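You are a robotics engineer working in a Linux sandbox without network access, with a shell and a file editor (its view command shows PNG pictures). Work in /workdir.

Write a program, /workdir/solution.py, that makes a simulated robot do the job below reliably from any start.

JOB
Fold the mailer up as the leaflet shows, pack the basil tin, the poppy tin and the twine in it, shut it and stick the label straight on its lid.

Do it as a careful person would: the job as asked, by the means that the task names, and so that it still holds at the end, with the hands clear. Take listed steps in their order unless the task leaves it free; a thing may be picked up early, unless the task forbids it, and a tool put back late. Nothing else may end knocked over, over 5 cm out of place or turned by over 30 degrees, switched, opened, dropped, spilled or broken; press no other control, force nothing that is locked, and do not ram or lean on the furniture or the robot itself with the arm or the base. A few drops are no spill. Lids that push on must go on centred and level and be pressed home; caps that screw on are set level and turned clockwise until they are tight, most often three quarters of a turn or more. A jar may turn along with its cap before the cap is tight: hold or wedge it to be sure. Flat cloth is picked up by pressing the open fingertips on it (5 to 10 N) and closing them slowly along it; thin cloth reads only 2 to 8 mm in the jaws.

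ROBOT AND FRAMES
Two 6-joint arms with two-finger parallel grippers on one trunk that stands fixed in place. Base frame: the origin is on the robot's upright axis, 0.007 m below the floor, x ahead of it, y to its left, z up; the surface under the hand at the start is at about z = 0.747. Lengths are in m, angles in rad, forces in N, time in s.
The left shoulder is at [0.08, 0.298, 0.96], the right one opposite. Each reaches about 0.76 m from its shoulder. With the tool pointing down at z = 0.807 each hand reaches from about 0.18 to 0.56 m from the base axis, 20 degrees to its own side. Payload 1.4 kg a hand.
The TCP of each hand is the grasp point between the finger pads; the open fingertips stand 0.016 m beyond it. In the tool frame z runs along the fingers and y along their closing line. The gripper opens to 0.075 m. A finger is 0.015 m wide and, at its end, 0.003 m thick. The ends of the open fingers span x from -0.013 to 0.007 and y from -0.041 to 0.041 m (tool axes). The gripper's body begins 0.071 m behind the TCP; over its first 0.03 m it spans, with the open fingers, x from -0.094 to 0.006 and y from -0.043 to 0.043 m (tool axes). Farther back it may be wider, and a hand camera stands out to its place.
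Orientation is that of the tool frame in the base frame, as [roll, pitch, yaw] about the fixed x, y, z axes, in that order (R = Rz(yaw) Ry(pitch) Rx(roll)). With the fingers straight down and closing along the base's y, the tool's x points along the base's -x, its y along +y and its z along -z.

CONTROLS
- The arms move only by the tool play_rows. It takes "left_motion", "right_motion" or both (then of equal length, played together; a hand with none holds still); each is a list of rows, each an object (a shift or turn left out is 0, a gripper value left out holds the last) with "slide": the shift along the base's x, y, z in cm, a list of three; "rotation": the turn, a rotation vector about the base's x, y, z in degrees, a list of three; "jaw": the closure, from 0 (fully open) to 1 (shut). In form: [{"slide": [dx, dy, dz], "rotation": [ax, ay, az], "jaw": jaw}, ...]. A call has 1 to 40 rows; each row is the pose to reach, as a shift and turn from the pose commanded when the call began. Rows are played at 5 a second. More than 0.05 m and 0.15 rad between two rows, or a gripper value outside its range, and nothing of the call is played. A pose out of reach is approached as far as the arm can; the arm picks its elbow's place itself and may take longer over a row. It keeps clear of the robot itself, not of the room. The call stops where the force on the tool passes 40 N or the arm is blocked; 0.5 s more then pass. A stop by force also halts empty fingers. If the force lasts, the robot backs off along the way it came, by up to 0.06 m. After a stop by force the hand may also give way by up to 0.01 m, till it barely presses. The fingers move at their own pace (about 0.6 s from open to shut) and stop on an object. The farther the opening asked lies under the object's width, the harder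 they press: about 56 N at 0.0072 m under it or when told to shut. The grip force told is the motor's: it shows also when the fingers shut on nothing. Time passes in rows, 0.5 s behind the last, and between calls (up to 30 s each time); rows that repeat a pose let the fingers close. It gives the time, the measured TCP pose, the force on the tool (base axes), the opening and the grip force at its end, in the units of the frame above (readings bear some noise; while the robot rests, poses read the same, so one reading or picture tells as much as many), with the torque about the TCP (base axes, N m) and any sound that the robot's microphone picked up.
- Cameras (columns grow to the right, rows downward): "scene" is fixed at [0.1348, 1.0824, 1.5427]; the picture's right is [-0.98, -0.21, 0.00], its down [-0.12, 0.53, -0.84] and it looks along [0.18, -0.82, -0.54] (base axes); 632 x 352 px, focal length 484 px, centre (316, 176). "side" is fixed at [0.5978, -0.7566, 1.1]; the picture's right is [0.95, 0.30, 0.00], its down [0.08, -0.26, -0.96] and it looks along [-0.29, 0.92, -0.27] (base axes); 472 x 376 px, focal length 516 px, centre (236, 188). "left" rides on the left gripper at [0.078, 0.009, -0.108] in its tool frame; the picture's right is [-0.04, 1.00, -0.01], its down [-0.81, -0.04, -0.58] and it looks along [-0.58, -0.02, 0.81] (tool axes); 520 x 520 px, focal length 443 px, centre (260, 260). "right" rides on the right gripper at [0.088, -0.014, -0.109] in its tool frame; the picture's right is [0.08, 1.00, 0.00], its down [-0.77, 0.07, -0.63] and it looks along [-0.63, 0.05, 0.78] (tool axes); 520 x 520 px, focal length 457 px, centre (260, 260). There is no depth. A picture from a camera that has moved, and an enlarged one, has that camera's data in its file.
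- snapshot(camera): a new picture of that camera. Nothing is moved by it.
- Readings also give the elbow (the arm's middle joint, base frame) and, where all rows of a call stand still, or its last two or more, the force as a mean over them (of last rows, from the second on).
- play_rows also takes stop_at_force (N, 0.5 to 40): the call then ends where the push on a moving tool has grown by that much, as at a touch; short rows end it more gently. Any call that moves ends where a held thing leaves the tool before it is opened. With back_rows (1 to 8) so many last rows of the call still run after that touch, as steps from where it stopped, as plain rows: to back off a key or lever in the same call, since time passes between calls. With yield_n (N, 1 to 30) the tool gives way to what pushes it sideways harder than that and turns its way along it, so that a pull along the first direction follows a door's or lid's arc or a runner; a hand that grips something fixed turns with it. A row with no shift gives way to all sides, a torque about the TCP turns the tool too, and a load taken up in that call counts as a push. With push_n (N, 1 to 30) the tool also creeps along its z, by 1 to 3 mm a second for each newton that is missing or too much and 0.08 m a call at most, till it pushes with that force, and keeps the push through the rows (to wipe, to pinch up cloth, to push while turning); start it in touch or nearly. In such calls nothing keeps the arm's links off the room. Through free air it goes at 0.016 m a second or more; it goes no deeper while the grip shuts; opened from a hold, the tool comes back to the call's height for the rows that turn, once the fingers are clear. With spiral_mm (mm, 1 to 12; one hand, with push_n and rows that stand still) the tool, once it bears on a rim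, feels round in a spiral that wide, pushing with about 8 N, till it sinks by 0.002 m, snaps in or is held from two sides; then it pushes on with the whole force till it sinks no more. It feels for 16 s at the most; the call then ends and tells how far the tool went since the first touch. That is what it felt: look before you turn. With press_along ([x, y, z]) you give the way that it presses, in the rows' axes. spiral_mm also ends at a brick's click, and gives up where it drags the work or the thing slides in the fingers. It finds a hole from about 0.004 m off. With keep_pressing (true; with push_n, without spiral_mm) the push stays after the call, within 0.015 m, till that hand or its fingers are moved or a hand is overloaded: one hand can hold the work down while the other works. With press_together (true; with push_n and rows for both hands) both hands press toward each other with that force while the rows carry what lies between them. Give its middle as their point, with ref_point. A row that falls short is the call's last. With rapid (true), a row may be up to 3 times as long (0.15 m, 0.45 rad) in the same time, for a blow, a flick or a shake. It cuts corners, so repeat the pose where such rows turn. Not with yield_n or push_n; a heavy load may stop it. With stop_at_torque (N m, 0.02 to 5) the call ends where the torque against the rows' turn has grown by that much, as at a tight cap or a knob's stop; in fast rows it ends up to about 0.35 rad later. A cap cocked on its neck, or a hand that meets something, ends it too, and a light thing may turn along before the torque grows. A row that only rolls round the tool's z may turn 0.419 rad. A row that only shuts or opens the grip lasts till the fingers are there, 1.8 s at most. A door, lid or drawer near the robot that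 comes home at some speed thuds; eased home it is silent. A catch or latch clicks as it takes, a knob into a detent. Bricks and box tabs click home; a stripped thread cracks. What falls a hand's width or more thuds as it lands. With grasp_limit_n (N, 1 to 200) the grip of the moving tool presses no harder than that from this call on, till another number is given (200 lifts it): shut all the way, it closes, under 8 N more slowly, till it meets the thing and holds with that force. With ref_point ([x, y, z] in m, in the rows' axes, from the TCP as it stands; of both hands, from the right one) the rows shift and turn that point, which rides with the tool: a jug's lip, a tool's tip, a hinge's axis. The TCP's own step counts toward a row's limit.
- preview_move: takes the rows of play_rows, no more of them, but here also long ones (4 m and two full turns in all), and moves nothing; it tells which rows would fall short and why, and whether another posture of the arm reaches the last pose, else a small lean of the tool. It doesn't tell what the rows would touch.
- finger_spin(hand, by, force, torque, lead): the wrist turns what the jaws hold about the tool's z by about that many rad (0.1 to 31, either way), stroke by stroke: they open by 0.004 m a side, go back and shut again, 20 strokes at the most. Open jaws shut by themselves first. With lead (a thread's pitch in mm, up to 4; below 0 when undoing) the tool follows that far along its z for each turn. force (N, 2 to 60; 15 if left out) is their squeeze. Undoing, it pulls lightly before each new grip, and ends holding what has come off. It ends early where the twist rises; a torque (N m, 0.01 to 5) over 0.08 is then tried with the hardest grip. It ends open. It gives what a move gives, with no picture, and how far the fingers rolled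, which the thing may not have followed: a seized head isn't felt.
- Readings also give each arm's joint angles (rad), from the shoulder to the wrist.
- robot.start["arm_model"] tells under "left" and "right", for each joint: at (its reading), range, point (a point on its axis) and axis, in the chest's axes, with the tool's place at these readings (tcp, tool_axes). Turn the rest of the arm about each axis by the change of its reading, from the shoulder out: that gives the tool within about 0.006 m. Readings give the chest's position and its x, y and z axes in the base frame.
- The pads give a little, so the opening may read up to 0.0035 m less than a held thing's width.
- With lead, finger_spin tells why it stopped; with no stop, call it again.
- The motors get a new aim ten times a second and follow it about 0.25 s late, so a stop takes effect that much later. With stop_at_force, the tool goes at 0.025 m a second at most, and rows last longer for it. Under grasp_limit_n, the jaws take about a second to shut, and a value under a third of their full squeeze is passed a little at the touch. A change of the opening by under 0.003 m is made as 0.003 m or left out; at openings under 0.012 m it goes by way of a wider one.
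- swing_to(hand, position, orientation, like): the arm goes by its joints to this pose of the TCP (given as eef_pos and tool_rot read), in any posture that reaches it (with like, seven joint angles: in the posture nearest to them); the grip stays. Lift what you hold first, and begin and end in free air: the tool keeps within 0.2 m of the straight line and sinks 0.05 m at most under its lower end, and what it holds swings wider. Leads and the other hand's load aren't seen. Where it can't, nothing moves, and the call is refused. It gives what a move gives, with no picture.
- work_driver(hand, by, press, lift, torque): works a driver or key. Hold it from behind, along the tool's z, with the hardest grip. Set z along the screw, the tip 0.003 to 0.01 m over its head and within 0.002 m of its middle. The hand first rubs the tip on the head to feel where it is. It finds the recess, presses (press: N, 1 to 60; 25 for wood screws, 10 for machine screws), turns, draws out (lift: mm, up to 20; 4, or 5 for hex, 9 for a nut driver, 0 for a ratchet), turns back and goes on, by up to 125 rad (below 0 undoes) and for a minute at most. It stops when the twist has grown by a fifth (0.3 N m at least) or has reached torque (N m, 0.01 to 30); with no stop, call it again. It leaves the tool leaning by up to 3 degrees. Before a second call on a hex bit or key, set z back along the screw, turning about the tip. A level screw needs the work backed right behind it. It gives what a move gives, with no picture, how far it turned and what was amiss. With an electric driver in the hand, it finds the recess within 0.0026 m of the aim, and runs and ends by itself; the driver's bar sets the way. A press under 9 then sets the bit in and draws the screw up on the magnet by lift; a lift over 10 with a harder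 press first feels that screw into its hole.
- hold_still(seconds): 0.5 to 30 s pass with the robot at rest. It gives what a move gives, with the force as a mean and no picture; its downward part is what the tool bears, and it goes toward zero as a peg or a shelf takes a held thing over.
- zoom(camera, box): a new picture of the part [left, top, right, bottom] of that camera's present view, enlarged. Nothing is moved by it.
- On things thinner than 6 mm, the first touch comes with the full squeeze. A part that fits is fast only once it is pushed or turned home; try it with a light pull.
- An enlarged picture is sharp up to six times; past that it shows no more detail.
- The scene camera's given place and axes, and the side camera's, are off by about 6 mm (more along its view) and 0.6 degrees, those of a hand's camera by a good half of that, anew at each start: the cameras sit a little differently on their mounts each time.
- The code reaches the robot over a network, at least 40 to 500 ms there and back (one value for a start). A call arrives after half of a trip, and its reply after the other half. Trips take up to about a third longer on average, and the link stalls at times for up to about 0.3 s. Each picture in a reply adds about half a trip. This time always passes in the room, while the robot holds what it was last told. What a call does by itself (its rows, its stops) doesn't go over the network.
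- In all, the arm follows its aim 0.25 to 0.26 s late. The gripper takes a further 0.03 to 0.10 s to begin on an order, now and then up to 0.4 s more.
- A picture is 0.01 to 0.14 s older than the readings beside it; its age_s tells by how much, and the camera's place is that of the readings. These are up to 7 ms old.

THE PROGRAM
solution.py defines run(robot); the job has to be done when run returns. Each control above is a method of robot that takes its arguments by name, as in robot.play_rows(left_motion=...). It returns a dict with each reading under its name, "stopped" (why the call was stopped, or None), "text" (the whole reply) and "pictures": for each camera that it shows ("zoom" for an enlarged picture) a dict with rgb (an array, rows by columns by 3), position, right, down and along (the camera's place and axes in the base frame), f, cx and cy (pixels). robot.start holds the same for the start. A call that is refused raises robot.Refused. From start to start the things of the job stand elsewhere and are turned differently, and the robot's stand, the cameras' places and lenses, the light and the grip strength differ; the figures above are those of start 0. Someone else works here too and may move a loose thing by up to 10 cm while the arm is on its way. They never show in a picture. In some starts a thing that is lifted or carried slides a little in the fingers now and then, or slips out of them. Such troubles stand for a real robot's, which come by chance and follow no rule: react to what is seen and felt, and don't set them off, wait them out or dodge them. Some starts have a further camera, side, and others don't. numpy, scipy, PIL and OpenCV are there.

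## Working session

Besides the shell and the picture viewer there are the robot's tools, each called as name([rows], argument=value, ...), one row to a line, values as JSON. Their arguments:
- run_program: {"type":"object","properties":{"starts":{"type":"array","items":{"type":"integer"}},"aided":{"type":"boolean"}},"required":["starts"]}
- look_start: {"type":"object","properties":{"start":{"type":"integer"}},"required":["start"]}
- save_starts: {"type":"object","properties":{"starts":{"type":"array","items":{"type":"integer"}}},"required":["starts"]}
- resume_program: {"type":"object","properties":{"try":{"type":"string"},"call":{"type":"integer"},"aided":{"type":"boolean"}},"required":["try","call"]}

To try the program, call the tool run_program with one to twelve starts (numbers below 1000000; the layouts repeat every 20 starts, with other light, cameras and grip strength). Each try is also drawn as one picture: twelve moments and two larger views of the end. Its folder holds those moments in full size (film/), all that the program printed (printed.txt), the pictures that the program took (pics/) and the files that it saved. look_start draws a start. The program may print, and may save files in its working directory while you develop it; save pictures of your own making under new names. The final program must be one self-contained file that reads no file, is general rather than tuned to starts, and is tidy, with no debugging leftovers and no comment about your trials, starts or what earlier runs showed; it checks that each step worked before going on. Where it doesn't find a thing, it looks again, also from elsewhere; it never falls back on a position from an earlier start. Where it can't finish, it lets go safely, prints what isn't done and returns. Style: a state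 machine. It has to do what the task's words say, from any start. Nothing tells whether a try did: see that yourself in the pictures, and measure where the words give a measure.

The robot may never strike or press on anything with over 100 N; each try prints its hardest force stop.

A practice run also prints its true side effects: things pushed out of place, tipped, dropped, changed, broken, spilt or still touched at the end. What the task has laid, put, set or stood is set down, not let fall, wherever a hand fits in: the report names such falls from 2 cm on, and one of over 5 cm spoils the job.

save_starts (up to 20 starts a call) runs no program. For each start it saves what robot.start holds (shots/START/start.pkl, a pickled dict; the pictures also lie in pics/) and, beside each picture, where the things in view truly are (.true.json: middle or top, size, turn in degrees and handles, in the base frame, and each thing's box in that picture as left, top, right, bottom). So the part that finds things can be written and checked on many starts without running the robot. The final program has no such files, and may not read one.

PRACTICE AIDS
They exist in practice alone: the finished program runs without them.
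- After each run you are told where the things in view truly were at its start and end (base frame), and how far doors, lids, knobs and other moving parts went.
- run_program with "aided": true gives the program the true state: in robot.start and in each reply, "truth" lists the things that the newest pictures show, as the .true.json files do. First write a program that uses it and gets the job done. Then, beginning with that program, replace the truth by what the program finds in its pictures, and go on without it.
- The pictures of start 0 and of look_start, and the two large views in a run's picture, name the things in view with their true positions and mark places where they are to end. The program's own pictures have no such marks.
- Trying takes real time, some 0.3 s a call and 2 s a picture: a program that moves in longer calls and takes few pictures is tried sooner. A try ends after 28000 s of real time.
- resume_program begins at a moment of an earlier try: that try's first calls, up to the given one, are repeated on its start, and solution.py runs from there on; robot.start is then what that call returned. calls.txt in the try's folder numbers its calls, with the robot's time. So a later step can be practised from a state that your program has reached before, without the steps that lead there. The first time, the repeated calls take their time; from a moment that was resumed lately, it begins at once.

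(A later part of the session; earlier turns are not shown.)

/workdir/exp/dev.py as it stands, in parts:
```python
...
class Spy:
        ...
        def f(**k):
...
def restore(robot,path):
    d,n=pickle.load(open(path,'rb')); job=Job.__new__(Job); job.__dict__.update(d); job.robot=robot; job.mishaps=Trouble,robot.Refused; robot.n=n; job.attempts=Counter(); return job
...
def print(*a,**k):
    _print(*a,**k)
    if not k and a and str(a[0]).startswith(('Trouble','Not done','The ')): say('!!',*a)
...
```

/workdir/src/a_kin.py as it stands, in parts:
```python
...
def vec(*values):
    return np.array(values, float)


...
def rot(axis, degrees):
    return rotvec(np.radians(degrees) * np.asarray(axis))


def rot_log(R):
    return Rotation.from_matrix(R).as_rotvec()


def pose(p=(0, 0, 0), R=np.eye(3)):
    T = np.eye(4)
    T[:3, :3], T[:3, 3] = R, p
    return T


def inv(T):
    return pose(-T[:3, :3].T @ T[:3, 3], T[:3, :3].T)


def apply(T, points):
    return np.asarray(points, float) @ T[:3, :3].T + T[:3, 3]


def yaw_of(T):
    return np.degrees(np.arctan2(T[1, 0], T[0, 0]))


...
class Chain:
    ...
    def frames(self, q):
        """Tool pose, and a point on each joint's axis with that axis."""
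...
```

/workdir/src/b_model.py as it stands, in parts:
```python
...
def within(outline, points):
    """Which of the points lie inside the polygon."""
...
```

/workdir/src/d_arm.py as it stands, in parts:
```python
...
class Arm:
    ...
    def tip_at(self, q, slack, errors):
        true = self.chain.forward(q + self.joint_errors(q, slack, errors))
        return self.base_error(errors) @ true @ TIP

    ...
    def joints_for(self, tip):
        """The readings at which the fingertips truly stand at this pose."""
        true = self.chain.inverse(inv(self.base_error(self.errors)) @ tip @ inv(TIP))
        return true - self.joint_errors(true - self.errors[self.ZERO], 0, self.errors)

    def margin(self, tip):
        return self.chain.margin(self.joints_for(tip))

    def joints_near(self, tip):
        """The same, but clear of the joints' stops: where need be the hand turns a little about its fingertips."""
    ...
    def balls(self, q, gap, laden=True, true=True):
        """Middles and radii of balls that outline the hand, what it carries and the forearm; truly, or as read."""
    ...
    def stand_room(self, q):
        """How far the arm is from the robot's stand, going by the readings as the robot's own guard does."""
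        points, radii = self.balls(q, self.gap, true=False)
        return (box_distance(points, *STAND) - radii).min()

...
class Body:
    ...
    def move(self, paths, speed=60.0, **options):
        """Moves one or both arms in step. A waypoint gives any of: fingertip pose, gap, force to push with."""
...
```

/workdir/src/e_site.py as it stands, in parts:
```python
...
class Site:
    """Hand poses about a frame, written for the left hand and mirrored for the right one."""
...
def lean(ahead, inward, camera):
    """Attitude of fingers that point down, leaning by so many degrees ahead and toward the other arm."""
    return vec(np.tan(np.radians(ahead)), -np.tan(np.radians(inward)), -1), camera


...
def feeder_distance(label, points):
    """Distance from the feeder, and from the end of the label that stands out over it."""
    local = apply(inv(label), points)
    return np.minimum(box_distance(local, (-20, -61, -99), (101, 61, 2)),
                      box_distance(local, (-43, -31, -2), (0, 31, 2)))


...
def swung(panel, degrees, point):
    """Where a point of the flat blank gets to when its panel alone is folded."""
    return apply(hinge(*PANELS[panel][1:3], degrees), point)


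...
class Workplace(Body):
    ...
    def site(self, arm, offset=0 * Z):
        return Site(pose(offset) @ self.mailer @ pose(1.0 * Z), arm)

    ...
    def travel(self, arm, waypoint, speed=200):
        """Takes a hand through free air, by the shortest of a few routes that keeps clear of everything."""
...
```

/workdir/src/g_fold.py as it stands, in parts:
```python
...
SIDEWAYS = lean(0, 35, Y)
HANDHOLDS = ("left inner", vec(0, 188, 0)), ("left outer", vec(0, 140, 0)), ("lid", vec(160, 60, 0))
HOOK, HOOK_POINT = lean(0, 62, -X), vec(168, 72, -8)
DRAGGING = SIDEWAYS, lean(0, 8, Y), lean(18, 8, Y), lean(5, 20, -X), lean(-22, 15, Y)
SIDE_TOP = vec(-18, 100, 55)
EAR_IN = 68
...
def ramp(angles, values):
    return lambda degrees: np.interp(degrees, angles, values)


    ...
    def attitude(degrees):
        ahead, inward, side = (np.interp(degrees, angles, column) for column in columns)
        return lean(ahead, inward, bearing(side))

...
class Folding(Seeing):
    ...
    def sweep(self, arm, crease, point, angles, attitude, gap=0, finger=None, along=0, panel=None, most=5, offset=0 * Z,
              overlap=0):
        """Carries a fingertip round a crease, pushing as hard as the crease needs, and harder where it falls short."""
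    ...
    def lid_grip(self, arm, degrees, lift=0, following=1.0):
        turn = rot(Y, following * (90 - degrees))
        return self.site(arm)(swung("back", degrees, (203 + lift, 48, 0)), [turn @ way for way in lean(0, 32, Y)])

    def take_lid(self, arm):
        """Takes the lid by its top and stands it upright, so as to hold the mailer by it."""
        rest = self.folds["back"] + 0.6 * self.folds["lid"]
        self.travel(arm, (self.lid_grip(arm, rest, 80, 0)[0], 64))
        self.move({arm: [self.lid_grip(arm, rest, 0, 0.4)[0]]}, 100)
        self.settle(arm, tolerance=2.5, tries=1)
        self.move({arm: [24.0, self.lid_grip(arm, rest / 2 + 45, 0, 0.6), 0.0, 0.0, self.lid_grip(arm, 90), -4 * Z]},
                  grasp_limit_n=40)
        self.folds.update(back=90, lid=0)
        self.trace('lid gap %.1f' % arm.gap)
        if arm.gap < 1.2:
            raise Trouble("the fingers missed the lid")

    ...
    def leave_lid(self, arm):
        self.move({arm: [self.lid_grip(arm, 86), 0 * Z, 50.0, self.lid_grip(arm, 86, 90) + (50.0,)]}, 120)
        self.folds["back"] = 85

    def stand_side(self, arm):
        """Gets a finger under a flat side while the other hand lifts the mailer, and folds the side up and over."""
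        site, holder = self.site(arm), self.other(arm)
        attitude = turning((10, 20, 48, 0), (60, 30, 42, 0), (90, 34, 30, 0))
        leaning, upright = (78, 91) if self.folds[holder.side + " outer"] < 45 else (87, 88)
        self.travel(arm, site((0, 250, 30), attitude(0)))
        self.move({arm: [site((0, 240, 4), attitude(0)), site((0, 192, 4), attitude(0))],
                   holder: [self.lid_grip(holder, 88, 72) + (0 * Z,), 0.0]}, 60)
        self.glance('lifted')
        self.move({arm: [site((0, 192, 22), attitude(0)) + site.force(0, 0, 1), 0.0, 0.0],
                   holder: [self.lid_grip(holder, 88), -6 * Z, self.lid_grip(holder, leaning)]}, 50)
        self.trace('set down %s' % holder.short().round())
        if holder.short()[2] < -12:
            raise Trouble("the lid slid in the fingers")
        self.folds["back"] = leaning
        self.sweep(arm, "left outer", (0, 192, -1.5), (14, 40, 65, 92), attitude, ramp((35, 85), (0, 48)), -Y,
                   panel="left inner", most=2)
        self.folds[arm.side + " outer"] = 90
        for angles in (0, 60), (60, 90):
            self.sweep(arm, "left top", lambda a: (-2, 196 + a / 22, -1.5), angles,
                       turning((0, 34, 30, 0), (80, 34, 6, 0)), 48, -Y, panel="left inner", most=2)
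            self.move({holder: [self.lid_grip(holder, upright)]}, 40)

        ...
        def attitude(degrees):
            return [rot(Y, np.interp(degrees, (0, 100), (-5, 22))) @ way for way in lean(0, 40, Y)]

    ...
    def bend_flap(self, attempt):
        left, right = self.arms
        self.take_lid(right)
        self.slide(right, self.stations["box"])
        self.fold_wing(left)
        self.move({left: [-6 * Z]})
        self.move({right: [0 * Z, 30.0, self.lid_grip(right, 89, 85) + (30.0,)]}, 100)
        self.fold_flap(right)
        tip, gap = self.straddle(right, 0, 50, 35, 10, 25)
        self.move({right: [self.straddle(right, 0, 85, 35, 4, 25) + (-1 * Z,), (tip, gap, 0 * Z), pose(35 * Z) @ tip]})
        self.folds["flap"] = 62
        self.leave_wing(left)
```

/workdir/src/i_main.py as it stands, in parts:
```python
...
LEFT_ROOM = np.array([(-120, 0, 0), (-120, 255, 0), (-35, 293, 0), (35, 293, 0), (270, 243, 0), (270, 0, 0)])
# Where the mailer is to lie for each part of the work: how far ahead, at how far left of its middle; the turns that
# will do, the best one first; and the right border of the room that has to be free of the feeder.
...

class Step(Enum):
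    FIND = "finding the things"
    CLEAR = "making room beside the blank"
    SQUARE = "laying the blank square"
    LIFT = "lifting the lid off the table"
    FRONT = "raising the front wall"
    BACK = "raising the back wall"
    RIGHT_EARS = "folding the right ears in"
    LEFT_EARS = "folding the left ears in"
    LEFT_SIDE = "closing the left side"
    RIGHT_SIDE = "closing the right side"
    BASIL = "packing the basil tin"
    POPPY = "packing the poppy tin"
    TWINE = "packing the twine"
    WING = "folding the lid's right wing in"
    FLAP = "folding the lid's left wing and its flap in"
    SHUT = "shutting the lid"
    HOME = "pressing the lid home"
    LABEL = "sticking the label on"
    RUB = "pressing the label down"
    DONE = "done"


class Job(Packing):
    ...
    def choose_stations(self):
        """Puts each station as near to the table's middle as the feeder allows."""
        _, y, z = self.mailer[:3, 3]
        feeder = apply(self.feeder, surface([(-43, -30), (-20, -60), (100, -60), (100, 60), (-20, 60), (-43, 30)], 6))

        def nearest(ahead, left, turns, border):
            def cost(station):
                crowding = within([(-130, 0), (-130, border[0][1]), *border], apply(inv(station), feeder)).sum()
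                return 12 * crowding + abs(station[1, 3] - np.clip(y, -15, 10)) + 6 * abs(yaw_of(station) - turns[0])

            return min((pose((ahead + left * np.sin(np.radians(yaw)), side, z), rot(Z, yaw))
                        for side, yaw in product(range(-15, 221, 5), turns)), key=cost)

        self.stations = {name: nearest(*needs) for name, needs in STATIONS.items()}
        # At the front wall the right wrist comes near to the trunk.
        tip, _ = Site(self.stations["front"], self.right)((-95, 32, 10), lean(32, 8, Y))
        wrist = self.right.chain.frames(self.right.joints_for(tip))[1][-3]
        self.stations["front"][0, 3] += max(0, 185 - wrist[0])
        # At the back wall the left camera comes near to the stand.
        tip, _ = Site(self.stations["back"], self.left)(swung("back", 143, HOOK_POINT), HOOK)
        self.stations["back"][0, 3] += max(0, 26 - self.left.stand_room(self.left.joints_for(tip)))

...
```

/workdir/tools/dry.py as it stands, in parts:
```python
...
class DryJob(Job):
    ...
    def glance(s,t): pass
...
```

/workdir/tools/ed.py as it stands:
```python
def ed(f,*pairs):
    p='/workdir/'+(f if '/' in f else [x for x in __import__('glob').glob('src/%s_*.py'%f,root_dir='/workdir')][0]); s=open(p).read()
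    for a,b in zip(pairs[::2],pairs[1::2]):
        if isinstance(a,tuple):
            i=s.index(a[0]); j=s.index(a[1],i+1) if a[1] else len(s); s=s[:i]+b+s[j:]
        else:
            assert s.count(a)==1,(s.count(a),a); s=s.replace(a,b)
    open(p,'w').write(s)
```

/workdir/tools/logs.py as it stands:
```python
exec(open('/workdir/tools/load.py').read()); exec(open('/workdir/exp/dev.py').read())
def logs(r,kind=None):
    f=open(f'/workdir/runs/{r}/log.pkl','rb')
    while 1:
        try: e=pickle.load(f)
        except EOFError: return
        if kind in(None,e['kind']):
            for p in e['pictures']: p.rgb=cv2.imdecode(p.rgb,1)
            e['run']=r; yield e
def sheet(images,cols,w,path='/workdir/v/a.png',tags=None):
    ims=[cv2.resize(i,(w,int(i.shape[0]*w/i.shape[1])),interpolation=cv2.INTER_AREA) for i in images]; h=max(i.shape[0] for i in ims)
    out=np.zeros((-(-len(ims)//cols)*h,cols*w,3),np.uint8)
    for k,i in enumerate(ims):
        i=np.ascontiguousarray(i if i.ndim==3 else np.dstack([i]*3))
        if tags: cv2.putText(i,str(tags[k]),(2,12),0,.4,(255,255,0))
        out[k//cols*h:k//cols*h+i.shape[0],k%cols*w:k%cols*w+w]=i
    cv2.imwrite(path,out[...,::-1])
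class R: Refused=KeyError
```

```bash
cd /workdir; ls runs/098_start232/*SIDE*.pkl runs/098_start214/*SIDE*.pkl | head -5; cat > tools/lidm.py <<'E'
exec(open('/workdir/tools/logs.py').read())
import glob
def first(run,step):
    fs=sorted(glob.glob(f'/workdir/runs/{run}/state_*_{step}.pkl'),key=lambda f:int(f.split('_')[-3 if '_' in step else -2]))
    return restore(R(),fs[0]) if fs else None
def grip(job,arm,st,deg,lift,fol,inw,depth=203,y=48,ahead=0):
    turn=rot(Y,fol*(90-deg))
    return Site(st,arm)(swung('back',deg,(depth+lift,y,0)),[turn@w for w in lean(ahead,inw,Y)])[0]
if __name__=='__main__':
  for run in sorted(os.path.basename(p) for p in glob.glob('/workdir/runs/09[28]_*')):
    job=first(run,'LEFT_SIDE')
    if not job: continue
    s=run[-3:]+' '
    for arm,name in (job.right,'left side'),(job.left,'right side'):
        st=job.stations[name]; s+=' | %s %d,%d,%d '%(name[0],*st[:2,3],round(yaw_of(st)))
        for inw in 32,42,52:
            s+=' '+','.join('%d'%(100*arm.margin(grip(job,arm,st,*a,inw))) for a in ((61,0,.4),(90,0,1),(88,72,1)))
    print(s)
E
python3 tools/lidm.py
```

```text
runs/098_start214/state_398_LEFT_SIDE.pkl
runs/098_start214/state_465_LEFT_SIDE.pkl
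runs/098_start214/state_521_LEFT_SIDE.pkl
runs/098_start214/state_560_LEFT_SIDE.pkl
runs/098_start214/state_608_LEFT_SIDE.pkl
212  | l 398,-15,-3  -14,62,25 5,77,43 37,70,61 | r 423,-15,-15  -20,4,-23 -18,17,-21 -17,25,-19
213  | l 404,-15,0  -14,62,25 -14,76,42 33,71,58 | r 398,-15,0  -13,64,25 -13,81,46 35,70,67
215  | l 398,45,-3  -14,75,39 23,95,62 60,79,77 | r 413,55,-9  -18,42,0 -16,48,10 -15,52,17
216  | l 388,95,-9  -13,69,30 21,97,64 66,88,85 | r 423,200,-15  -34,16,-26 -40,4,-42 -48,-10,-61
217  | l 404,-15,0  -15,74,38 34,86,54 54,68,67 | r 398,-15,0  -14,61,23 -14,78,43 39,67,62
218  | l 404,-5,0  -15,64,26 -5,79,44 39,69,62 | r 403,-5,-3  -15,47,2 -15,62,23 -15,64,41
219  | l 404,-15,0  -15,65,28 9,81,46 42,71,64 | r 398,10,0  -14,65,29 18,78,43 37,69,58
220  | l 398,10,-3  -15,65,28 5,84,49 48,74,70 | r 423,10,-15  -18,21,-21 -16,28,-20 -16,32,-20
221  | l 404,45,0  -15,69,31 -16,89,54 45,76,74 | r 423,55,-15  -27,24,-32 -27,24,-28 -30,22,-23
222  | l 404,-15,0  -14,69,32 23,82,47 43,68,62 | r 398,120,0  -23,49,12 -16,54,19 0,58,24
223  | l 404,-15,0  -13,55,17 -13,69,34 4,67,50 | r 398,-15,0  -15,63,24 -15,80,45 32,70,66
214  | l 404,10,0  -14,55,16 -14,71,36 12,69,55 | r 403,10,-3  -14,72,36 21,84,50 43,66,65
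223  | l 404,-15,0  -13,55,17 -13,69,34 3,67,50 | r 398,-15,0  -15,63,25 -15,80,46 33,70,66
224  | l 404,10,0  -14,65,28 3,81,46 41,69,64 | r 398,10,0  -15,73,38 34,84,55 55,67,65
225  | l 404,-15,0  -15,60,22 -15,74,39 27,66,55 | r 413,-15,-9  -16,43,-16 -16,56,13 -16,63,30
226  | l 404,10,0  -15,58,19 -15,75,39 28,69,58 | r 398,10,0  -15,66,29 15,81,46 42,68,63
227  | l 404,-15,0  -14,55,16 -14,71,35 9,71,53 | r 398,-15,0  -14,70,32 10,84,51 47,66,65
228  | l 404,15,0  -14,50,0 -14,68,30 -14,70,52 | r 398,150,0  -8,56,21 -1,56,22 0,47,21
229  | l 393,55,-6  -14,69,32 26,91,57 63,76,74 | r 423,110,-15  -33,10,-39 -36,7,-42 -40,0,-48
230  | l 404,10,0  -15,62,24 -15,79,44 19,67,63 | r 398,155,0  -24,49,14 -21,48,15 -15,38,13
231  | l 404,-15,0  -14,57,19 -14,71,36 23,64,52 | r 398,-15,0  -14,68,31 9,84,50 47,70,68
232  | l 398,-5,-3  -14,61,24 -14,78,43 37,71,62 | r 423,-5,-15  -21,-14,-23 -19,8,-22 -19,16,-21
233  | l 404,-15,0  -15,62,26 3,76,41 32,70,56 | r 398,-15,0  -14,68,31 13,86,51 51,71,70
```

```bash
cd /workdir; sed -n 60,152p src/a_kin.py; cat > /tmp/e1.py <<'E'
exec(open('/workdir/tools/lidm.py').read().replace("__name__=='__main__'","0"))
job=first('098_start232','LEFT_SIDE'); z=job.mailer[2,3]
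L,Rr=job.left,job.right
def worker(st,arm,x0=0):
    s=Site(st,arm)
    return [s((x0,240,4),lean(20,48,-X)),s((x0,192,4),lean(20,48,-X)),s(swung('left outer',60,(0,192,0)),lean(30,42,-X)),s((0,103,90),lean(34,30,-X),48,-Y),s((0,70,60),lean(34,6,-X),48,-Y),s((0,100,15),lean(34,0,-X)),s((-20,100,85),lean(34,0,-X)),s((0,96,60),lean(12,20,Y))]
for y in -10,60,130,200:
  for yaw in 0,-8,-15:
    for ahead in 398,380,365:
        st=pose((ahead-100*np.sin(np.radians(yaw)),y,z),rot(Z,yaw))
        W=[Rr.joints_for(T) for T,g in worker(st,Rr,-22)]
        print(y,yaw,ahead,'W',[int(100*Rr.chain.margin(q)) for q in W],'stand',int(min(Rr.stand_room(q) for q in W)),'wristx',int(min(Rr.chain.frames(q)[1][-3][0] for q in W)),'H',[[int(100*L.margin(grip(job,L,st,*a,inw,195,y0))) for a in((88,0,1),(88,50,1))] for inw,y0 in ((32,48),(45,48),(45,25))])
E
python3 /tmp/e1.py
```

```text
    """Small pose from a shift (mm) and a rotation vector (rad)."""
    return pose(v[:3], rotvec(v[3:6]))


def hinge(point, axis, degrees):
    R = rot(axis, degrees)
    return pose(point - R @ point, R)


def blend(A, B, t):
    turn = rot_log(A[:3, :3].T @ B[:3, :3])
    return pose(A[:3, 3] + t * (B[:3, 3] - A[:3, 3]), A[:3, :3] @ rotvec(t * turn))


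def apart(A, B):
    """Distance (mm) and angle (rad) between two poses."""
    return np.linalg.norm(A[:3, 3] - B[:3, 3]), np.linalg.norm(rot_log(A[:3, :3].T @ B[:3, :3]))


# -------------------------------------------------------------- kinematics

class Chain:
    """Kinematics of one arm. Joints: yaw, shoulder, elbow, wrist pitch, wrist swing, roll."""

    OFFSET, UPPER, FORE, CRANK, WRIST = 20.0, 264.0, 252.24, 0.2402, 74.0
    TCP = vec(44.0, 0.0, 166.3)
    MASSES = vec(0, 1.47, 0.98, 0.47, 0.4, 0.7)
    USED = [0, 1, 3, 4, 5, 6]
    ZERO = vec(0, 0, 0, 0, np.pi / 2, 0)

    def __init__(self, model, chest):
        mirror = np.sign(model["axis"][0][2])
        self.signs = vec(mirror, 1, 1, 1, mirror, mirror)
        self.base = 1000 * (vec(*model["point"][0][:2], model["point"][1][2]) + chest)
        ends = np.array([self.joints(end) for end in np.array(model["range"]).T])
        self.low, self.high = ends.min(0), ends.max(0)
        self.low[2] = self.CRANK + 0.15

    def joints(self, reading):
        return (np.asarray(reading)[self.USED] - self.ZERO) * self.signs

    def frames(self, q):
        """Tool pose, and a point on each joint's axis with that axis."""
        heading = rotvec(q[0] * Z)
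        out, across = heading[:, 0], heading[:, 1]

        def link(length, angle):
            return length * (np.sin(angle) * out + np.cos(angle) * Z)

        shoulder = self.base + self.OFFSET * out
        elbow = shoulder + link(self.UPPER, q[1])
        wrist = elbow + link(self.FORE, q[1] + q[2] - self.CRANK)
        centre = wrist + link(self.WRIST, q[1:4].sum())
        pitched = heading @ rotvec(q[1:4].sum() * Y)
        R = pitched @ rotvec(q[4] * X) @ rotvec(q[5] * Z)
        points = np.array([self.base, shoulder, elbow, wrist, centre, centre])
        axes = np.array([Z, across, across, across, pitched[:, 0], R[:, 2]])
        return pose(centre + R @ self.TCP, R), points, axes

    def forward(self, q):
        return self.frames(q)[0]

    def jacobian(self, q):
        T, points, axes = self.frames(q)
        return np.vstack([np.cross(axes, T[:3, 3] - points).T, axes.T])

    def load(self, q):
        """Rough torque (N m) that the arm's own weight puts on each joint."""
        T, points, axes = self.frames(q)
        centres = np.vstack([points[0], (points[1:4] + points[2:5]) / 2, points[4], points[4] + 80 * T[:3, 2]])
        levers = np.einsum("jk,jkc->jc", np.triu(np.tile(self.MASSES, (6, 1))), centres - points[:, None])
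        return np.sum(np.cross(levers, -0.00981 * Z) * axes, 1)

    def inverse(self, T):
        """Elbow-up joint angles of a tool pose; too far out, the elbow comes out straight, beyond its stop."""
        centre = T[:3, 3] - T[:3, :3] @ self.TCP - self.base
        yaw = np.arctan2(centre[1], centre[0])
        R = rotvec(-yaw * Z) @ T[:3, :3]
        pitch = np.arctan2(R[0, 2], R[2, 2]) % (2 * np.pi)
        swing, roll = -np.arcsin(np.clip(R[1, 2], -1, 1)), np.arctan2(R[1, 0], R[1, 1])
        out = np.hypot(*centre[:2]) - self.OFFSET - self.WRIST * np.sin(pitch)
        up = centre[2] - self.WRIST * np.cos(pitch)
        cosine = np.clip((out ** 2 + up ** 2 - self.UPPER ** 2 - self.FORE ** 2) / (2 * self.UPPER * self.FORE), -1, 1)
        bend = np.arccos(cosine)
        shoulder = np.arctan2(out, up) - np.arctan2(self.FORE * np.sin(bend), self.UPPER + self.FORE * cosine)
        elbow = bend + self.CRANK
        return vec(yaw, shoulder, elbow, pitch - shoulder - elbow, swing, roll)

    def margin(self, q):
        """How far (rad) the nearest joint stays from its stop."""
        return min((q - self.low).min(), (self.high - q).min())


-10 0 398 W [68, 70, 75, 68, 85, 86, 86, 103] stand 61 wristx 297 H [[47, 26], [70, 51], [72, 53]]
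-10 0 380 W [68, 70, 67, 61, 78, 79, 80, 96] stand 45 wristx 281 H [[53, 33], [76, 57], [78, 60]]
-10 0 365 W [68, 70, 61, 55, 73, 74, 76, 90] stand 31 wristx 267 H [[58, 39], [80, 62], [82, 65]]
-10 -8 398 W [70, 69, 63, 62, 88, 90, 92, 103] stand 54 wristx 296 H [[20, -14], [40, 17], [43, 20]]
-10 -8 380 W [69, 62, 55, 55, 82, 84, 86, 96] stand 35 wristx 278 H [[31, 6], [48, 28], [52, 31]]
-10 -8 365 W [63, 56, 49, 49, 77, 79, 82, 90] stand 20 wristx 263 H [[38, 16], [55, 35], [58, 39]]
-10 -15 398 W [56, 54, 53, 58, 92, 96, 99, 104] stand 32 wristx 284 H [[-14, -18], [-14, -16], [-14, -14]]
-10 -15 380 W [49, 46, 45, 51, 86, 89, 93, 97] stand 14 wristx 266 H [[-1, -18], [16, -16], [21, -14]]
-10 -15 365 W [44, 40, 39, 46, 81, 84, 88, 91] stand 0 wristx 252 H [[14, -18], [27, 2], [31, 6]]
60 0 398 W [72, 76, 77, 78, 106, 108, 109, 111] stand 62 wristx 304 H [[45, 25], [58, 39], [63, 44]]
60 0 380 W [71, 73, 69, 71, 99, 102, 103, 114] stand 46 wristx 287 H [[50, 31], [63, 45], [68, 50]]
60 0 365 W [71, 67, 63, 65, 95, 97, 99, 108] stand 32 wristx 273 H [[54, 35], [67, 49], [72, 54]]
60 -8 398 W [64, 64, 66, 73, 110, 107, 106, 112] stand 55 wristx 299 H [[23, 0], [30, 9], [35, 15]]
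60 -8 380 W [56, 56, 59, 66, 104, 106, 105, 115] stand 36 wristx 282 H [[31, 10], [38, 18], [43, 24]]
60 -8 365 W [50, 50, 53, 61, 100, 104, 104, 109] stand 21 wristx 268 H [[36, 16], [43, 24], [49, 30]]
60 -15 398 W [46, 51, 58, 71, 102, 102, 97, 113] stand 33 wristx 277 H [[-4, -27], [-3, -30], [4, -25]]
60 -15 380 W [39, 43, 51, 65, 99, 99, 95, 115] stand 15 wristx 259 H [[10, -24], [10, -15], [17, -7]]
60 -15 365 W [33, 37, 45, 60, 96, 96, 91, 111] stand 0 wristx 244 H [[18, -5], [18, -2], [25, 4]]
130 0 398 W [79, 83, 86, 94, 116, 109, 102, 102] stand 63 wristx 309 H [[37, 18], [41, 23], [47, 29]]
130 0 380 W [73, 75, 79, 87, 115, 108, 103, 105] stand 47 wristx 292 H [[42, 23], [46, 28], [52, 34]]
130 0 365 W [66, 69, 73, 82, 114, 107, 103, 108] stand 34 wristx 278 H [[46, 27], [49, 31], [56, 37]]
130 -8 398 W [61, 68, 77, 91, 105, 103, 90, 102] stand 56 wristx 304 H [[18, -3], [15, -4], [22, 2]]
130 -8 380 W [54, 60, 70, 85, 101, 102, 90, 105] stand 38 wristx 287 H [[25, 4], [22, 3], [29, 10]]
130 -8 365 W [47, 54, 64, 80, 98, 99, 90, 108] stand 23 wristx 273 H [[29, 10], [27, 8], [34, 15]]
130 -15 398 W [47, 57, 71, 91, 90, 91, 77, 101] stand 34 wristx 270 H [[-3, -37], [-14, -43], [-4, -39]]
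130 -15 380 W [40, 50, 65, 85, 87, 87, 78, 104] stand 16 wristx 252 H [[7, -17], [-1, -26], [5, -16]]
130 -15 365 W [34, 44, 59, 80, 84, 84, 78, 107] stand 1 wristx 237 H [[13, -7], [5, -15], [12, -7]]
200 0 398 W [85, 93, 103, 108, 97, 90, 81, 82] stand 64 wristx 313 H [[26, 7], [22, 3], [28, 10]]
200 0 380 W [77, 85, 95, 106, 103, 96, 82, 91] stand 48 wristx 296 H [[31, 12], [26, 7], [33, 14]]
200 0 365 W [71, 79, 90, 103, 104, 102, 83, 94] stand 35 wristx 282 H [[34, 15], [29, 11], [36, 17]]
200 -8 398 W [68, 79, 95, 94, 88, 78, 66, 79] stand 56 wristx 305 H [[8, -13], [-2, -24], [5, -15]]
200 -8 380 W [61, 72, 88, 91, 92, 85, 67, 88] stand 39 wristx 287 H [[15, -4], [4, -15], [11, -7]]
200 -8 365 W [55, 67, 83, 89, 89, 88, 68, 93] stand 24 wristx 272 H [[19, 0], [9, -9], [16, -2]]
200 -15 398 W [56, 71, 83, 81, 76, 64, 50, 75] stand 35 wristx 271 H [[-10, -46], [-33, -55], [-20, -52]]
200 -15 380 W [50, 64, 80, 78, 77, 72, 52, 83] stand 17 wristx 253 H [[-1, -24], [-18, -46], [-9, -32]]
200 -15 365 W [44, 59, 78, 76, 74, 74, 53, 90] stand 2 wristx 238 H [[5, -16], [-10, -32], [-2, -23]]
```

```bash
cd /workdir; cat > /tmp/e2.py <<'E'
exec(open('/workdir/tools/lidm.py').read().replace("__name__=='__main__'","0"))
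for run in sorted(os.path.basename(p) for p in glob.glob('/workdir/runs/09[28]_*')):
    job=first(run,'LEFT_SIDE')
    if not job: continue
    arm=job.right; st=job.mailer; rest=job.folds['back']+.6*job.folds['lid']
    T=grip(job,arm,st,rest,0,.4,32); q=arm.joints_near(T); d=np.degrees(rot_log((inv(st)@arm.tip_at(q,0,arm.errors)@inv(T)@st)[:3,:3]))
    s=run[-3:]+' %d,%d,%d rest %d dev %s'%(*st[:2,3],round(yaw_of(st)),rest,d.round().astype(int))
    for inw in 32,42,50:
        s+=' | '+','.join('%d'%(100*arm.margin(grip(job,arm,st,rest,0,f,inw,197))) for f in (0,.2,.4))
        s+=' up %d'%(100*arm.margin(grip(job,arm,st,rest,0,0,inw,197)@pose(-95*Z)))
    print(s)
E
python3 /tmp/e2.py; grep -h -A3 "^LEFT_SIDE #0" runs/09[28]*/trace.txt | grep -c unsettled
```

```text
212 373,-9,0 rest 62 dev [ -7   2 -14] | 50,29,0 up 15 | 65,47,27 up 30 | 71,60,42 up 38
213 366,-15,2 rest 62 dev [0 0 0] | 57,39,18 up 22 | 70,53,35 up 34 | 73,64,47 up 40
215 373,47,0 rest 63 dev [0 0 0] | 64,46,18 up 34 | 84,69,52 up 54 | 78,75,71 up 67
216 367,93,-4 rest 61 dev [ 3 -4 -2] | 41,-3,-13 up 22 | 73,54,29 up 54 | 81,76,62 up 74
217 369,-12,1 rest 62 dev [0 0 0] | 73,56,38 up 39 | 85,72,56 up 51 | 71,67,64 up 59
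218 367,-4,2 rest 63 dev [0 0 0] | 58,41,21 up 24 | 74,57,40 up 38 | 70,67,54 up 46
219 371,-11,0 rest 61 dev [0 0 0] | 61,44,23 up 29 | 78,61,44 up 44 | 74,70,60 up 53
220 374,18,0 rest 65 dev [0 0 0] | 56,39,18 up 22 | 74,59,43 up 40 | 75,72,60 up 52
221 372,16,0 rest 62 dev [0 0 0] | 67,50,31 up 34 | 84,69,53 up 50 | 76,72,69 up 61
222 371,12,0 rest 61 dev [0 0 0] | 68,50,30 up 35 | 84,68,51 up 49 | 73,70,66 up 58
223 367,-12,1 rest 60 dev [ 1 -2 -1] | 50,28,-7 up 15 | 64,44,22 up 28 | 70,57,37 up 35
214 372,12,0 rest 61 dev [ 1 -2 -1] | 49,28,-14 up 17 | 67,48,27 up 33 | 72,63,45 up 44
223 367,-13,1 rest 61 dev [ 0 -1 -1] | 51,30,1 up 17 | 65,46,25 up 30 | 70,58,39 up 36
224 369,10,1 rest 64 dev [0 0 0] | 61,45,27 up 28 | 77,62,46 up 42 | 71,68,60 up 50
225 369,-12,0 rest 61 dev [0 0 0] | 57,38,15 up 23 | 72,54,35 up 37 | 69,66,50 up 44
226 372,13,0 rest 60 dev [ 0 -1 -1] | 54,34,5 up 21 | 72,54,33 up 38 | 72,68,51 up 48
227 367,-14,1 rest 63 dev [0 0 0] | 51,33,9 up 18 | 67,50,32 up 32 | 73,64,47 up 41
228 370,44,0 rest 63 dev [ 3 -4 -2] | 40,-5,-14 up 7 | 66,45,12 up 35 | 75,66,46 up 50
229 374,50,0 rest 61 dev [ 2 -3 -2] | 49,23,-14 up 16 | 70,52,28 up 39 | 72,68,52 up 52
230 373,26,-1 rest 63 dev [0 0 0] | 60,41,13 up 29 | 79,63,45 up 48 | 71,68,64 up 60
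231 371,-17,0 rest 63 dev [0 0 0] | 54,36,15 up 20 | 68,52,34 up 32 | 67,64,48 up 39
232 373,-9,0 rest 61 dev [ -5   0 -10] | 49,28,-14 up 14 | 64,46,24 up 29 | 71,59,40 up 37
233 363,-13,3 rest 61 dev [0 0 0] | 57,38,16 up 23 | 69,52,32 up 33 | 72,62,44 up 38
13
```

```bash
cd /workdir; cat > /tmp/ed1.py <<'E'
exec(open('tools/ed.py').read())
ed('g',
'''        return self.site(arm)(swung("back", degrees, (203 + lift, 48, 0)), [turn @ way for way in lean(0, 32, Y)])''',
'''        return self.site(arm)(swung("back", degrees, LID_POINT + lift * X), [turn @ way for way in LID_FORK])''',
'''SIDE_TOP = ''','''LID_FORK, LID_POINT = lean(0, 42, Y), vec(198, 45, 0)
SIDE_TOP = ''',
'''self.lid_grip(arm, rest, 80, 0)[0], 64))''','''self.lid_grip(arm, rest, 84, 0)[0], 70))''',
'''self.lid_grip(arm, rest, 0, 0.4)[0]''','''self.lid_grip(arm, rest, 0, 0.3)[0]''',
'''self.lid_grip(arm, 86, 90)''','''self.lid_grip(arm, 86, 92)''',
'''self.lid_grip(right, 89, 85)''','''self.lid_grip(right, 89, 90)''',
'''        leaning, upright = (78, 91) if self.folds[holder.side + " outer"] < 45 else (87, 88)
        self.travel(arm, site((0, 250, 30), attitude(0)))
        self.move({arm: [site((0, 240, 4), attitude(0)), site((0, 192, 4), attitude(0))],
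                   holder: [self.lid_grip(holder, 88, 72) + (0 * Z,), 0.0]}, 60)
        self.glance('lifted')
        self.move({arm: [site((0, 192, 22), attitude(0))''',
'''        x, lift, leaning, upright = (0, 72, 78, 91) if self.folds[holder.side + " outer"] < 45 else (-22, 58, 87, 88)
        self.travel(arm, site((x, 250, 30), attitude(0)))
        self.move({arm: [site((x, 240, 4), attitude(0)), site((x, 192, 4), attitude(0))],
                   holder: [self.lid_grip(holder, 88, lift) + (0 * Z,), 0.0]}, 60)
        self.glance('lifted')
        self.move({arm: [site((x, 192, 22), attitude(0))''',
'''        self.sweep(arm, "left outer", (0, 192, -1.5), (14, 40, 65, 92), attitude, ramp((35, 85), (0, 48)), -Y,
                   panel="left inner", most=2)''',
'''        self.sweep(arm, "left outer", lambda a: (np.interp(a, (30, 65), (x, 0)), 192, -1.5), (14, 40, 65, 92),
                   attitude, ramp((35, 85), (0, 48)), -Y, panel="left inner", most=2)''')
ed('i',
('# Where the mailer is to lie','\n\nclass Step'),
'''# Where the mailer is to lie for each part of the work: how far ahead, at how far left of its middle, and how it is
# turned, the best values first; and the right border of the room that has to be free of the feeder.
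STATIONS = {"flat": ([320], 0, (5, 2, 8, 0), [(68, -268), (68, -170), (225, -155), (280, -95), (280, 0)]),
            "front": ([390], 0, (3, 0, -3, -6, -9),
                      [(68, -268), (68, -165), (110, -160), (175, -150), (235, -95), (235, 0)]),
            "back": ([350], 0, (6, 4), [(45, -380), (45, -285), (72, -275), (72, -170), (225, -155), (225, 0)]),
            "right ears": ([368], -130, (0, -3, -6, -9, -12), [(92, -378), (92, -245), (142, -245), (142, 0)]),
            "left ears": ([368], 130, (0, 3, -3), [(70, -268), (70, -165), (130, -160), (130, 0)]),
            "left side": ([404, 394], 100, (0, -3, -6, -9), [(70, -240), (70, -165), (110, -160), (110, 0)]),
            "right side": ([398, 390, 382], -100, range(0, -13, -2), [(70, -378), (70, -160), (110, -160), (110, 0)]),
            "box": ([385], 0, [0], [(85, -190), (85, 0)])}
''',
('        def nearest(ahead','        # At the front wall'),
'''        def nearest(name, aheads, left, turns, border):
            options = []
            for ahead, side, yaw in product(aheads, range(-15, 221, 5), turns):
                station = pose((ahead + left * np.sin(np.radians(yaw)), side, z), rot(Z, yaw))
                cost = 12 * within([(-130, 0), (-130, border[0][1]), *border], apply(inv(station), feeder)).sum()
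                cost += abs(side - np.clip(y, -15, 10)) + 6 * abs(yaw - turns[0]) + 2 * (aheads[0] - ahead)
                if name.endswith("side"):
                    holder = self.right if left > 0 else self.left
                    lifted, _ = Site(station, holder)(swung("back", 88, LID_POINT + 65 * X), LID_FORK)
                    cost += 400 * max(0, 0.25 - holder.margin(lifted))
                options.append((cost, station))
            return min(options, key=lambda option: option[0])[1]

        self.stations = {name: nearest(name, *needs) for name, needs in STATIONS.items()}
''')
E
python3 /tmp/ed1.py; cat > /tmp/e3.py <<'E'
exec(open('/workdir/tools/lidm.py').read().replace("__name__=='__main__'","0"))
for run in sorted(os.path.basename(p) for p in glob.glob('/workdir/runs/09[28]_*')):
    job=first(run,'SQUARE')
    if not job: continue
    t=time.time(); job.choose_stations(); t=time.time()-t
    s=run[-3:]+' feeder %d,%d,%d '%(*job.feeder[:2,3],yaw_of(job.feeder))
    for arm,name,lift,le in (job.right,'left side',72,78),(job.left,'right side',58,87):
        job.mailer=st=job.stations[name]; s+=' | %s %d,%d,%d '%(name[0],*st[:2,3],round(yaw_of(st)))
        s+=' '+','.join('%d'%(100*arm.margin(job.lid_grip(arm,*a)[0])) for a in ((90,0),(88,lift),(le,0)))
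    a=job.right; r=[]
    for p in (-22,250,30),(-22,240,4),(-22,192,4):
        pts,rad=a.balls(a.joints_for(job.site(a)(p,lean(20,48,-X))[0]),0); r+=[(feeder_distance(job.feeder,pts)-rad).min()]
    print(s,'room %d'%min(r),'%.1fs'%t)
E
python3 /tmp/e3.py
```

```text
212 feeder 504,-252,-23  | l 398,-15,-3  79,44,34 | r 382,-15,0  78,50,68 room 18 0.5s
213 feeder 549,-480,-4  | l 404,-15,0  78,44,33 | r 398,-15,0  83,54,73 room 50 0.5s
214 feeder 535,-242,18  | l 404,10,0  72,36,21 | r 398,10,0  86,66,83 room 31 0.5s
215 feeder 516,-173,-12  | l 398,45,-3  96,64,56 | r 398,50,0  76,48,66 room 16 0.5s
216 feeder 473,-146,-18  | l 388,95,-9  98,64,60 | r 399,110,-10  43,16,35 room 18 0.5s
217 feeder 542,-284,27  | l 404,-15,0  86,56,49 | r 398,-15,0  80,51,70 room 42 0.5s
218 feeder 524,-340,0  | l 404,-5,0  81,46,36 | r 398,-5,0  72,43,62 room 27 0.5s
219 feeder 318,-465,24  | l 404,-15,0  83,48,39 | r 398,10,0  79,51,70 room 4 0.5s
220 feeder 496,-267,-1  | l 398,10,-3  85,50,42 | r 382,10,0  83,54,73 room 15 0.5s
221 feeder 483,-252,-18  | l 404,45,0  90,55,46 | r 392,10,-6  67,37,56 room 19 0.5s
222 feeder 437,-322,-7  | l 404,-15,0  83,49,41 | r 398,120,0  56,27,46 room 16 0.5s
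223 feeder 661,-399,2  | l 404,-15,0  73,37,23 | r 398,-15,0  81,52,71 room 144 0.5s
214 feeder 536,-241,19  | l 404,10,0  72,37,21 | r 398,10,0  86,66,84 room 31 0.5s
223 feeder 660,-398,2  | l 404,-15,0  72,37,23 | r 398,-15,0  81,52,71 room 143 0.5s
224 feeder 598,-245,-25  | l 404,10,0  81,47,37 | r 398,10,0  85,63,81 room 93 0.5s
225 feeder 511,-302,-27  | l 404,-15,0  75,40,28 | r 390,-15,0  86,58,76 room 16 0.5s
226 feeder 623,-95,3  | l 404,10,0  76,40,29 | r 398,10,0  83,54,73 room 162 0.5s
227 feeder 460,-474,19  | l 404,-15,0  72,36,21 | r 398,-15,0  84,59,78 room 24 0.5s
228 feeder 402,-291,-22  | l 404,15,0  68,30,-14 | r 398,150,0  59,30,49 room 13 0.5s
229 feeder 488,-182,-10  | l 393,55,-6  92,59,54 | r 388,60,-4  58,29,48 room 17 0.5s
230 feeder 470,-297,23  | l 404,10,0  81,46,32 | r 399,10,-10  55,23,43 room 16 0.5s
231 feeder 572,-443,20  | l 404,-15,0  73,38,26 | r 398,-15,0  86,57,76 room 60 0.5s
232 feeder 503,-248,-23  | l 398,-5,-3  79,45,34 | r 382,-15,0  76,47,65 room 16 0.5s
233 feeder 544,-477,-5  | l 404,-15,0  77,43,32 | r 398,-15,0  88,60,79 room 43 0.5s
```

```bash
cd /workdir; grep -n "LID_FORK\|LID_POINT" src/*.py | cut -c1-170; sed -n '/def choose_stations/,/def find/p' src/i_main.py | head -24
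```

```text
src/g_fold.py:10:LID_FORK, LID_POINT = lean(0, 42, Y), vec(198, 45, 0)
src/g_fold.py:264:        return self.site(arm)(swung("back", degrees, LID_POINT + lift * X), [turn @ way for way in LID_FORK])
src/i_main.py:61:                    lifted, _ = Site(station, holder)(swung("back", 88, LID_POINT + 65 * X), LID_FORK)
    def choose_stations(self):
        """Puts each station as near to the table's middle as the feeder allows."""
        _, y, z = self.mailer[:3, 3]
        feeder = apply(self.feeder, surface([(-43, -30), (-20, -60), (100, -60), (100, 60), (-20, 60), (-43, 30)], 6))

        def nearest(name, aheads, left, turns, border):
            options = []
            for ahead, side, yaw in product(aheads, range(-15, 221, 5), turns):
                station = pose((ahead + left * np.sin(np.radians(yaw)), side, z), rot(Z, yaw))
                cost = 12 * within([(-130, 0), (-130, border[0][1]), *border], apply(inv(station), feeder)).sum()
                cost += abs(side - np.clip(y, -15, 10)) + 6 * abs(yaw - turns[0]) + 2 * (aheads[0] - ahead)
                if name.endswith("side"):
                    holder = self.right if left > 0 else self.left
                    lifted, _ = Site(station, holder)(swung("back", 88, LID_POINT + 65 * X), LID_FORK)
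                    cost += 400 * max(0, 0.25 - holder.margin(lifted))
                options.append((cost, station))
            return min(options, key=lambda option: option[0])[1]

        self.stations = {name: nearest(name, *needs) for name, needs in STATIONS.items()}
        # At the front wall the right wrist comes near to the trunk.
        tip, _ = Site(self.stations["front"], self.right)((-95, 32, 10), lean(32, 8, Y))
        wrist = self.right.chain.frames(self.right.joints_for(tip))[1][-3]
        self.stations["front"][0, 3] += max(0, 185 - wrist[0])
        # At the back wall the left camera comes near to the stand.
```

```bash
cd /workdir; for r in runs/09[28]_*; do echo -n "${r: -3} "; grep -h -A1 "^ *flap 18" $r/trace.txt | head -2 | tr '\n' ' ' | sed 's/  */ /g' | cut -c1-210; echo; done; cat src/cc_shape.py | sed -n 95,182p
```

```text
212  flap 18:4.9/6 32:5.7/11 48:7.1/2 65:7.4/-10 85:5.2/-6 105:3.9/-3 fit [732] 0.96 moved 5 -14 1.6 Fl=55 LW=105 | err 3.1 -0.3 -0.1 

213  flap 18:4.9/6 32:5.6/11 48:7.0/-4 65:6.4/-5 85:5.4/-3 105:4.5/-0 fit [767] 0.97 moved 4 -7 0.6 Fl=56 LW=105 | err 2.9 0.5 -0.0 

214 
215  flap 18:4.9/3 32:5.2/9 48:6.3/11 65:7.8/-7 85:6.6/-11 105:3.9/-3 fit [651] 0.95 moved 1 -6 -1.6 Fl=58 LW=105 | err 2.4 -1.1 0.2 

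216  flap 18:4.9/7 32:5.7/11 48:7.0/2 65:7.3/-14 85:4.7/-6 105:3.9/-12 fit [630] 0.95 moved 3 -10 3.0 Fl=66 LW=105 | err 1.6 -0.5 -0.0 

217  flap 18:4.9/5 32:5.4/10 48:6.6/-5 65:5.8/-6 85:4.7/-1 105:4.3/-0 fit [745] 0.93 moved 4 -11 1.0 Fl=54 LW=104 | err 3.5 -2.4 0.3 

218  flap 18:4.9/4 32:5.3/11 48:6.7/-5 65:6.0/-7 85:4.5/-4 105:3.9/-3 fit [700] 0.96 moved 4 -9 0.4 Fl=57 LW=104 | err 1.3 -0.0 0.1 LT=82/89 

219  flap 18:4.9/6 32:5.6/13 48:7.2/-6 65:6.3/-5 85:5.3/-4 105:4.3/-4 fit [689] 0.96 moved 4 -7 -0.1 Fl=59 LW=105 | err 1.0 -0.4 -0.2 

220 
221  flap 18:4.9/4 32:5.4/9 48:6.6/-1 65:6.5/-8 85:4.9/-4 105:3.9/1 fit [690] 0.96 moved 4 -7 0.2 Fl=55 LW=105 | err 1.7 -1.8 -0.0 LT=81/93 

222  flap 18:4.9/6 32:5.6/11 48:7.0/-2 65:6.6/-6 85:5.6/-5 105:4.3/-3 fit [822] 0.96 moved 3 -14 0.3 Fl=55 LW=104 | err 4.1 -1.3 -0.3 

223 
214 
223  flap 18:4.9/5 32:5.5/11 48:6.9/11 65:8.6/-7 85:6.9/-4 105:5.9/-8 fit [766] 0.95 moved 4 -10 1.0 Fl=60 LW=102 | err 0.2 4.0 -0.7 RT=81/94 RI=98/86 

224  flap 18:4.9/6 32:5.6/11 48:6.9/-6 65:5.9/-7 85:4.5/-3 105:3.9/-1 fit [623] 0.95 moved 5 -11 0.8 Fl=56 LW=105 | err 2.7 -0.5 0.0 

225  flap 18:4.9/5 32:5.5/10 48:6.9/-0 65:6.8/-11 85:4.6/-5 105:3.9/-3 fit [640] 0.96 moved 6 -12 2.0 Fl=56 LW=105 | err 2.3 -1.0 0.1 

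226  flap 18:4.9/5 32:5.5/11 48:6.9/2 65:7.2/-11 85:4.9/-5 105:3.9/-3 fit [725] 0.96 moved 3 -8 0.8 Fl=58 LW=104 | err 1.3 -0.6 -0.3 

227  flap 18:4.9/7 32:5.7/13 48:7.4/-4 65:6.8/-6 85:5.5/-6 105:4.0/-4 fit [591] 0.96 moved 4 -6 0.7 Fl=58 LW=105 | err 1.4 0.4 0.1 

228  flap 18:4.9/5 32:5.4/10 48:6.8/15 65:8.9/-9 85:7.0/-6 105:5.5/-4 fit [672] 0.96 moved 0 -9 0.3 Fl=62 LW=104 | err 2.6 0.3 -0.0 RT=82/93 RI=98/87 

229  flap 18:4.9/6 32:5.6/11 48:7.0/4 65:7.5/-14 85:4.9/-7 105:3.9/-3 fit [648] 0.97 moved 3 -9 0.9 Fl=56 LW=104 | err 1.5 -1.5 0.0 

230  flap 18:4.9/8 32:5.9/13 48:7.6/-6 65:6.6/-4 85:5.8/14 105:8.9/-15 fit [664] 0.94 moved 2 -9 -0.3 Fl=56 LW=105 | err 2.6 1.0 -0.0 Fl=56/28 

231  flap 18:4.9/6 32:5.6/10 48:7.0/-1 65:6.8/-6 85:5.5/-5 105:4.2/-2 fit [642] 0.96 moved 3 -6 -0.3 Fl=57 LW=106 | err 0.8 0.3 0.1 RT=81/94 LT=81/94 RI=98/86 

232 
233  flap 18:4.9/5 32:5.5/11 48:6.9/-7 65:5.7/-5 85:4.6/-3 105:3.9/0 fit [663] 0.96 moved 0 -9 0.7 Fl=59 LW=105 | err 2.8 -1.1 -0.2 RT=81/93 LT=82/93 RI=98/86 

        """How many pixels bear a shape out, less those that speak against it."""
        pixels, _, lengths, widths, seen = self.rims(frames, RIM_POINTS)
        lines = np.sum(sample(self.lines, pixels[None])[0] * lengths * np.minimum(widths, 3) * seen)
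        return self.faces.sum(where=self.silhouette(frames).view(bool)) + 2 * lines

    def matches(self, frames, reach):
        """Rim points at which the green should end, with the pixels where it does; and how many were looked for."""
        faces = self.near_faces(frames)[RIM_PANELS]
        pixels, across, lengths, widths, seen = self.rims(frames, RIM_POINTS + faces)
        outermost = sample(self.silhouette(frames), (pixels + 4 * across)[None])[0] == 0
        wanted = seen & (outermost | (widths > 2)) & (sample(self.free, pixels[None])[0] == 1) & (lengths > 2)
        # A face that is seen edge-on mirrors the table, so it is the green behind its cut edge that counts.
        rays = unit(carry(frames[RIM_PANELS], RIM_POINTS) - self.eye)
        edge_on, beside = (np.abs(np.sum(rays * frames[panels, :3, 2], 1)) < 0.17
                           for panels in (RIM_PANELS, panel_at(RIM_POINTS + 3 * RIM_NORMALS)))
        wanted &= RIM_CUT | ~(edge_on | beside)
        side = np.where(edge_on & ~outermost, -1, 1)[:, None]
        points, across = RIM_POINTS + side * faces, side * across
        pixels = self.picture.project(carry(frames[RIM_PANELS], points))
        steps = np.arange(-reach, reach + 1.0)
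        probes = pixels[:, None] + steps[:, None] * across[:, None]
        drop = -np.gradient(sample(self.green, probes), axis=1) * sample(self.free, probes)
        best = np.argmax(np.sqrt(drop.clip(0)) * (1 - 0.6 * (steps / reach) ** 2), axis=1)
        found = pixels + across * (peak_offsets(drop, best) - reach)[:, None]
        keep = wanted & (drop[np.arange(len(best)), best] > 0.035)
        weights = np.where(RIM_CUT[keep], 1, 0.5)[:, None]
        return RIM_PANELS[keep], points[keep], found[keep], across[keep] * weights, wanted.sum()


def refine_shape(views, mailer, folds, leeway, reaches):
    """Fits the mailer's place and folds to the edges near where they are expected; each camera may be a little off."""
    def shape(v):
        return mailer @ pose((*v[:2], 0), rot(Z, v[2])), dict(zip(folds, np.add(list(folds.values()), v[3:20])))

    def misfit(v):
        frames = panel_frames(*shape(v))
        gaps = [np.sum((view.picture.project(carry(frames[panels], points) + shift) - found) * across, 1)
                for view, (panels, points, found, across, _), shift in zip(views, matches, v[20:].reshape(-1, 3))]
        return np.concatenate(gaps) / (1.5 + reach / 3)

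    spread = np.r_[30, 30, 10, [leeway[name] for name in folds], [1.2] * 3 * len(views)]
    x = 0 * spread
    for reach in reaches:
        frames = panel_frames(*shape(x))
        matches = [view.matches(pose(shift) @ frames, reach) for view, shift in zip(views, x[20:].reshape(-1, 3))]
        x, _ = gauss_newton(misfit, x, spread, 2, 0.6)
    shifts = [pose(shift) for shift in x[20:].reshape(-1, 3)]
    return *shape(x), shifts, np.sum(np.abs(misfit(x)) < 0.8) / max(60, sum(match[-1] for match in matches))


def fit_shape(views, mailer, guesses, ranges, fixed):
    """The place and folds that agree best with the views, and the share of the edges that were found.

    Each guess gives all folds; those that have a range of angles are searched for over it."""
    def score(mailer, folds, shifts=(np.eye(4),) * len(views)):
        frames = panel_frames(mailer, folds)
        return sum(view.score(shift @ frames) for view, shift in zip(views, shifts))

    def placed(mailer, folds):
        for step in 16, 8, 4:
            moves = [pose(s * step * way) for s, way in product((1, -1), (X, Y))]
            moves += [pose(R=rot(Z, s * step / 2.5)) for s in (1, -1)]
            for _ in range(15):
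                before = mailer
                mailer = max([mailer] + [mailer @ move for move in moves], key=lambda T: score(T, folds))
                if mailer is before:
                    break
        return mailer, folds

    def fitted(mailer, folds):
        leeway = {name: 0.05 if name in fixed else 8 if name in ranges else 2.5 for name in PANELS}
        leeway["floor"] = 8 if folds["floor"] > 5 else 0.05
        mailer, folds, shifts, _ = refine_shape(views, mailer, folds, leeway, (12, 6))
        for name, angles in list(ranges.items()) * (1 + (len(ranges) > 1)):
            options = [{**folds, name: degrees} for degrees in (folds[name], *angles)]
            folds = max(options,
                        key=lambda new: score(mailer, new, shifts) - min(200, 5 * abs(new[name] - folds[name])))
        return refine_shape(views, mailer, folds, leeway, (10, 7, 5))

    fits = []
    for shape in sorted((placed(mailer, guess) for guess in guesses), key=lambda shape: -score(*shape))[:3]:
        fits.append(fitted(*shape))
        if fits[-1][3] > 0.93:
            break
    mailer, folds, _, share = max(fits, key=lambda fit: score(*fit[:3]))
    return mailer, folds, share
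```

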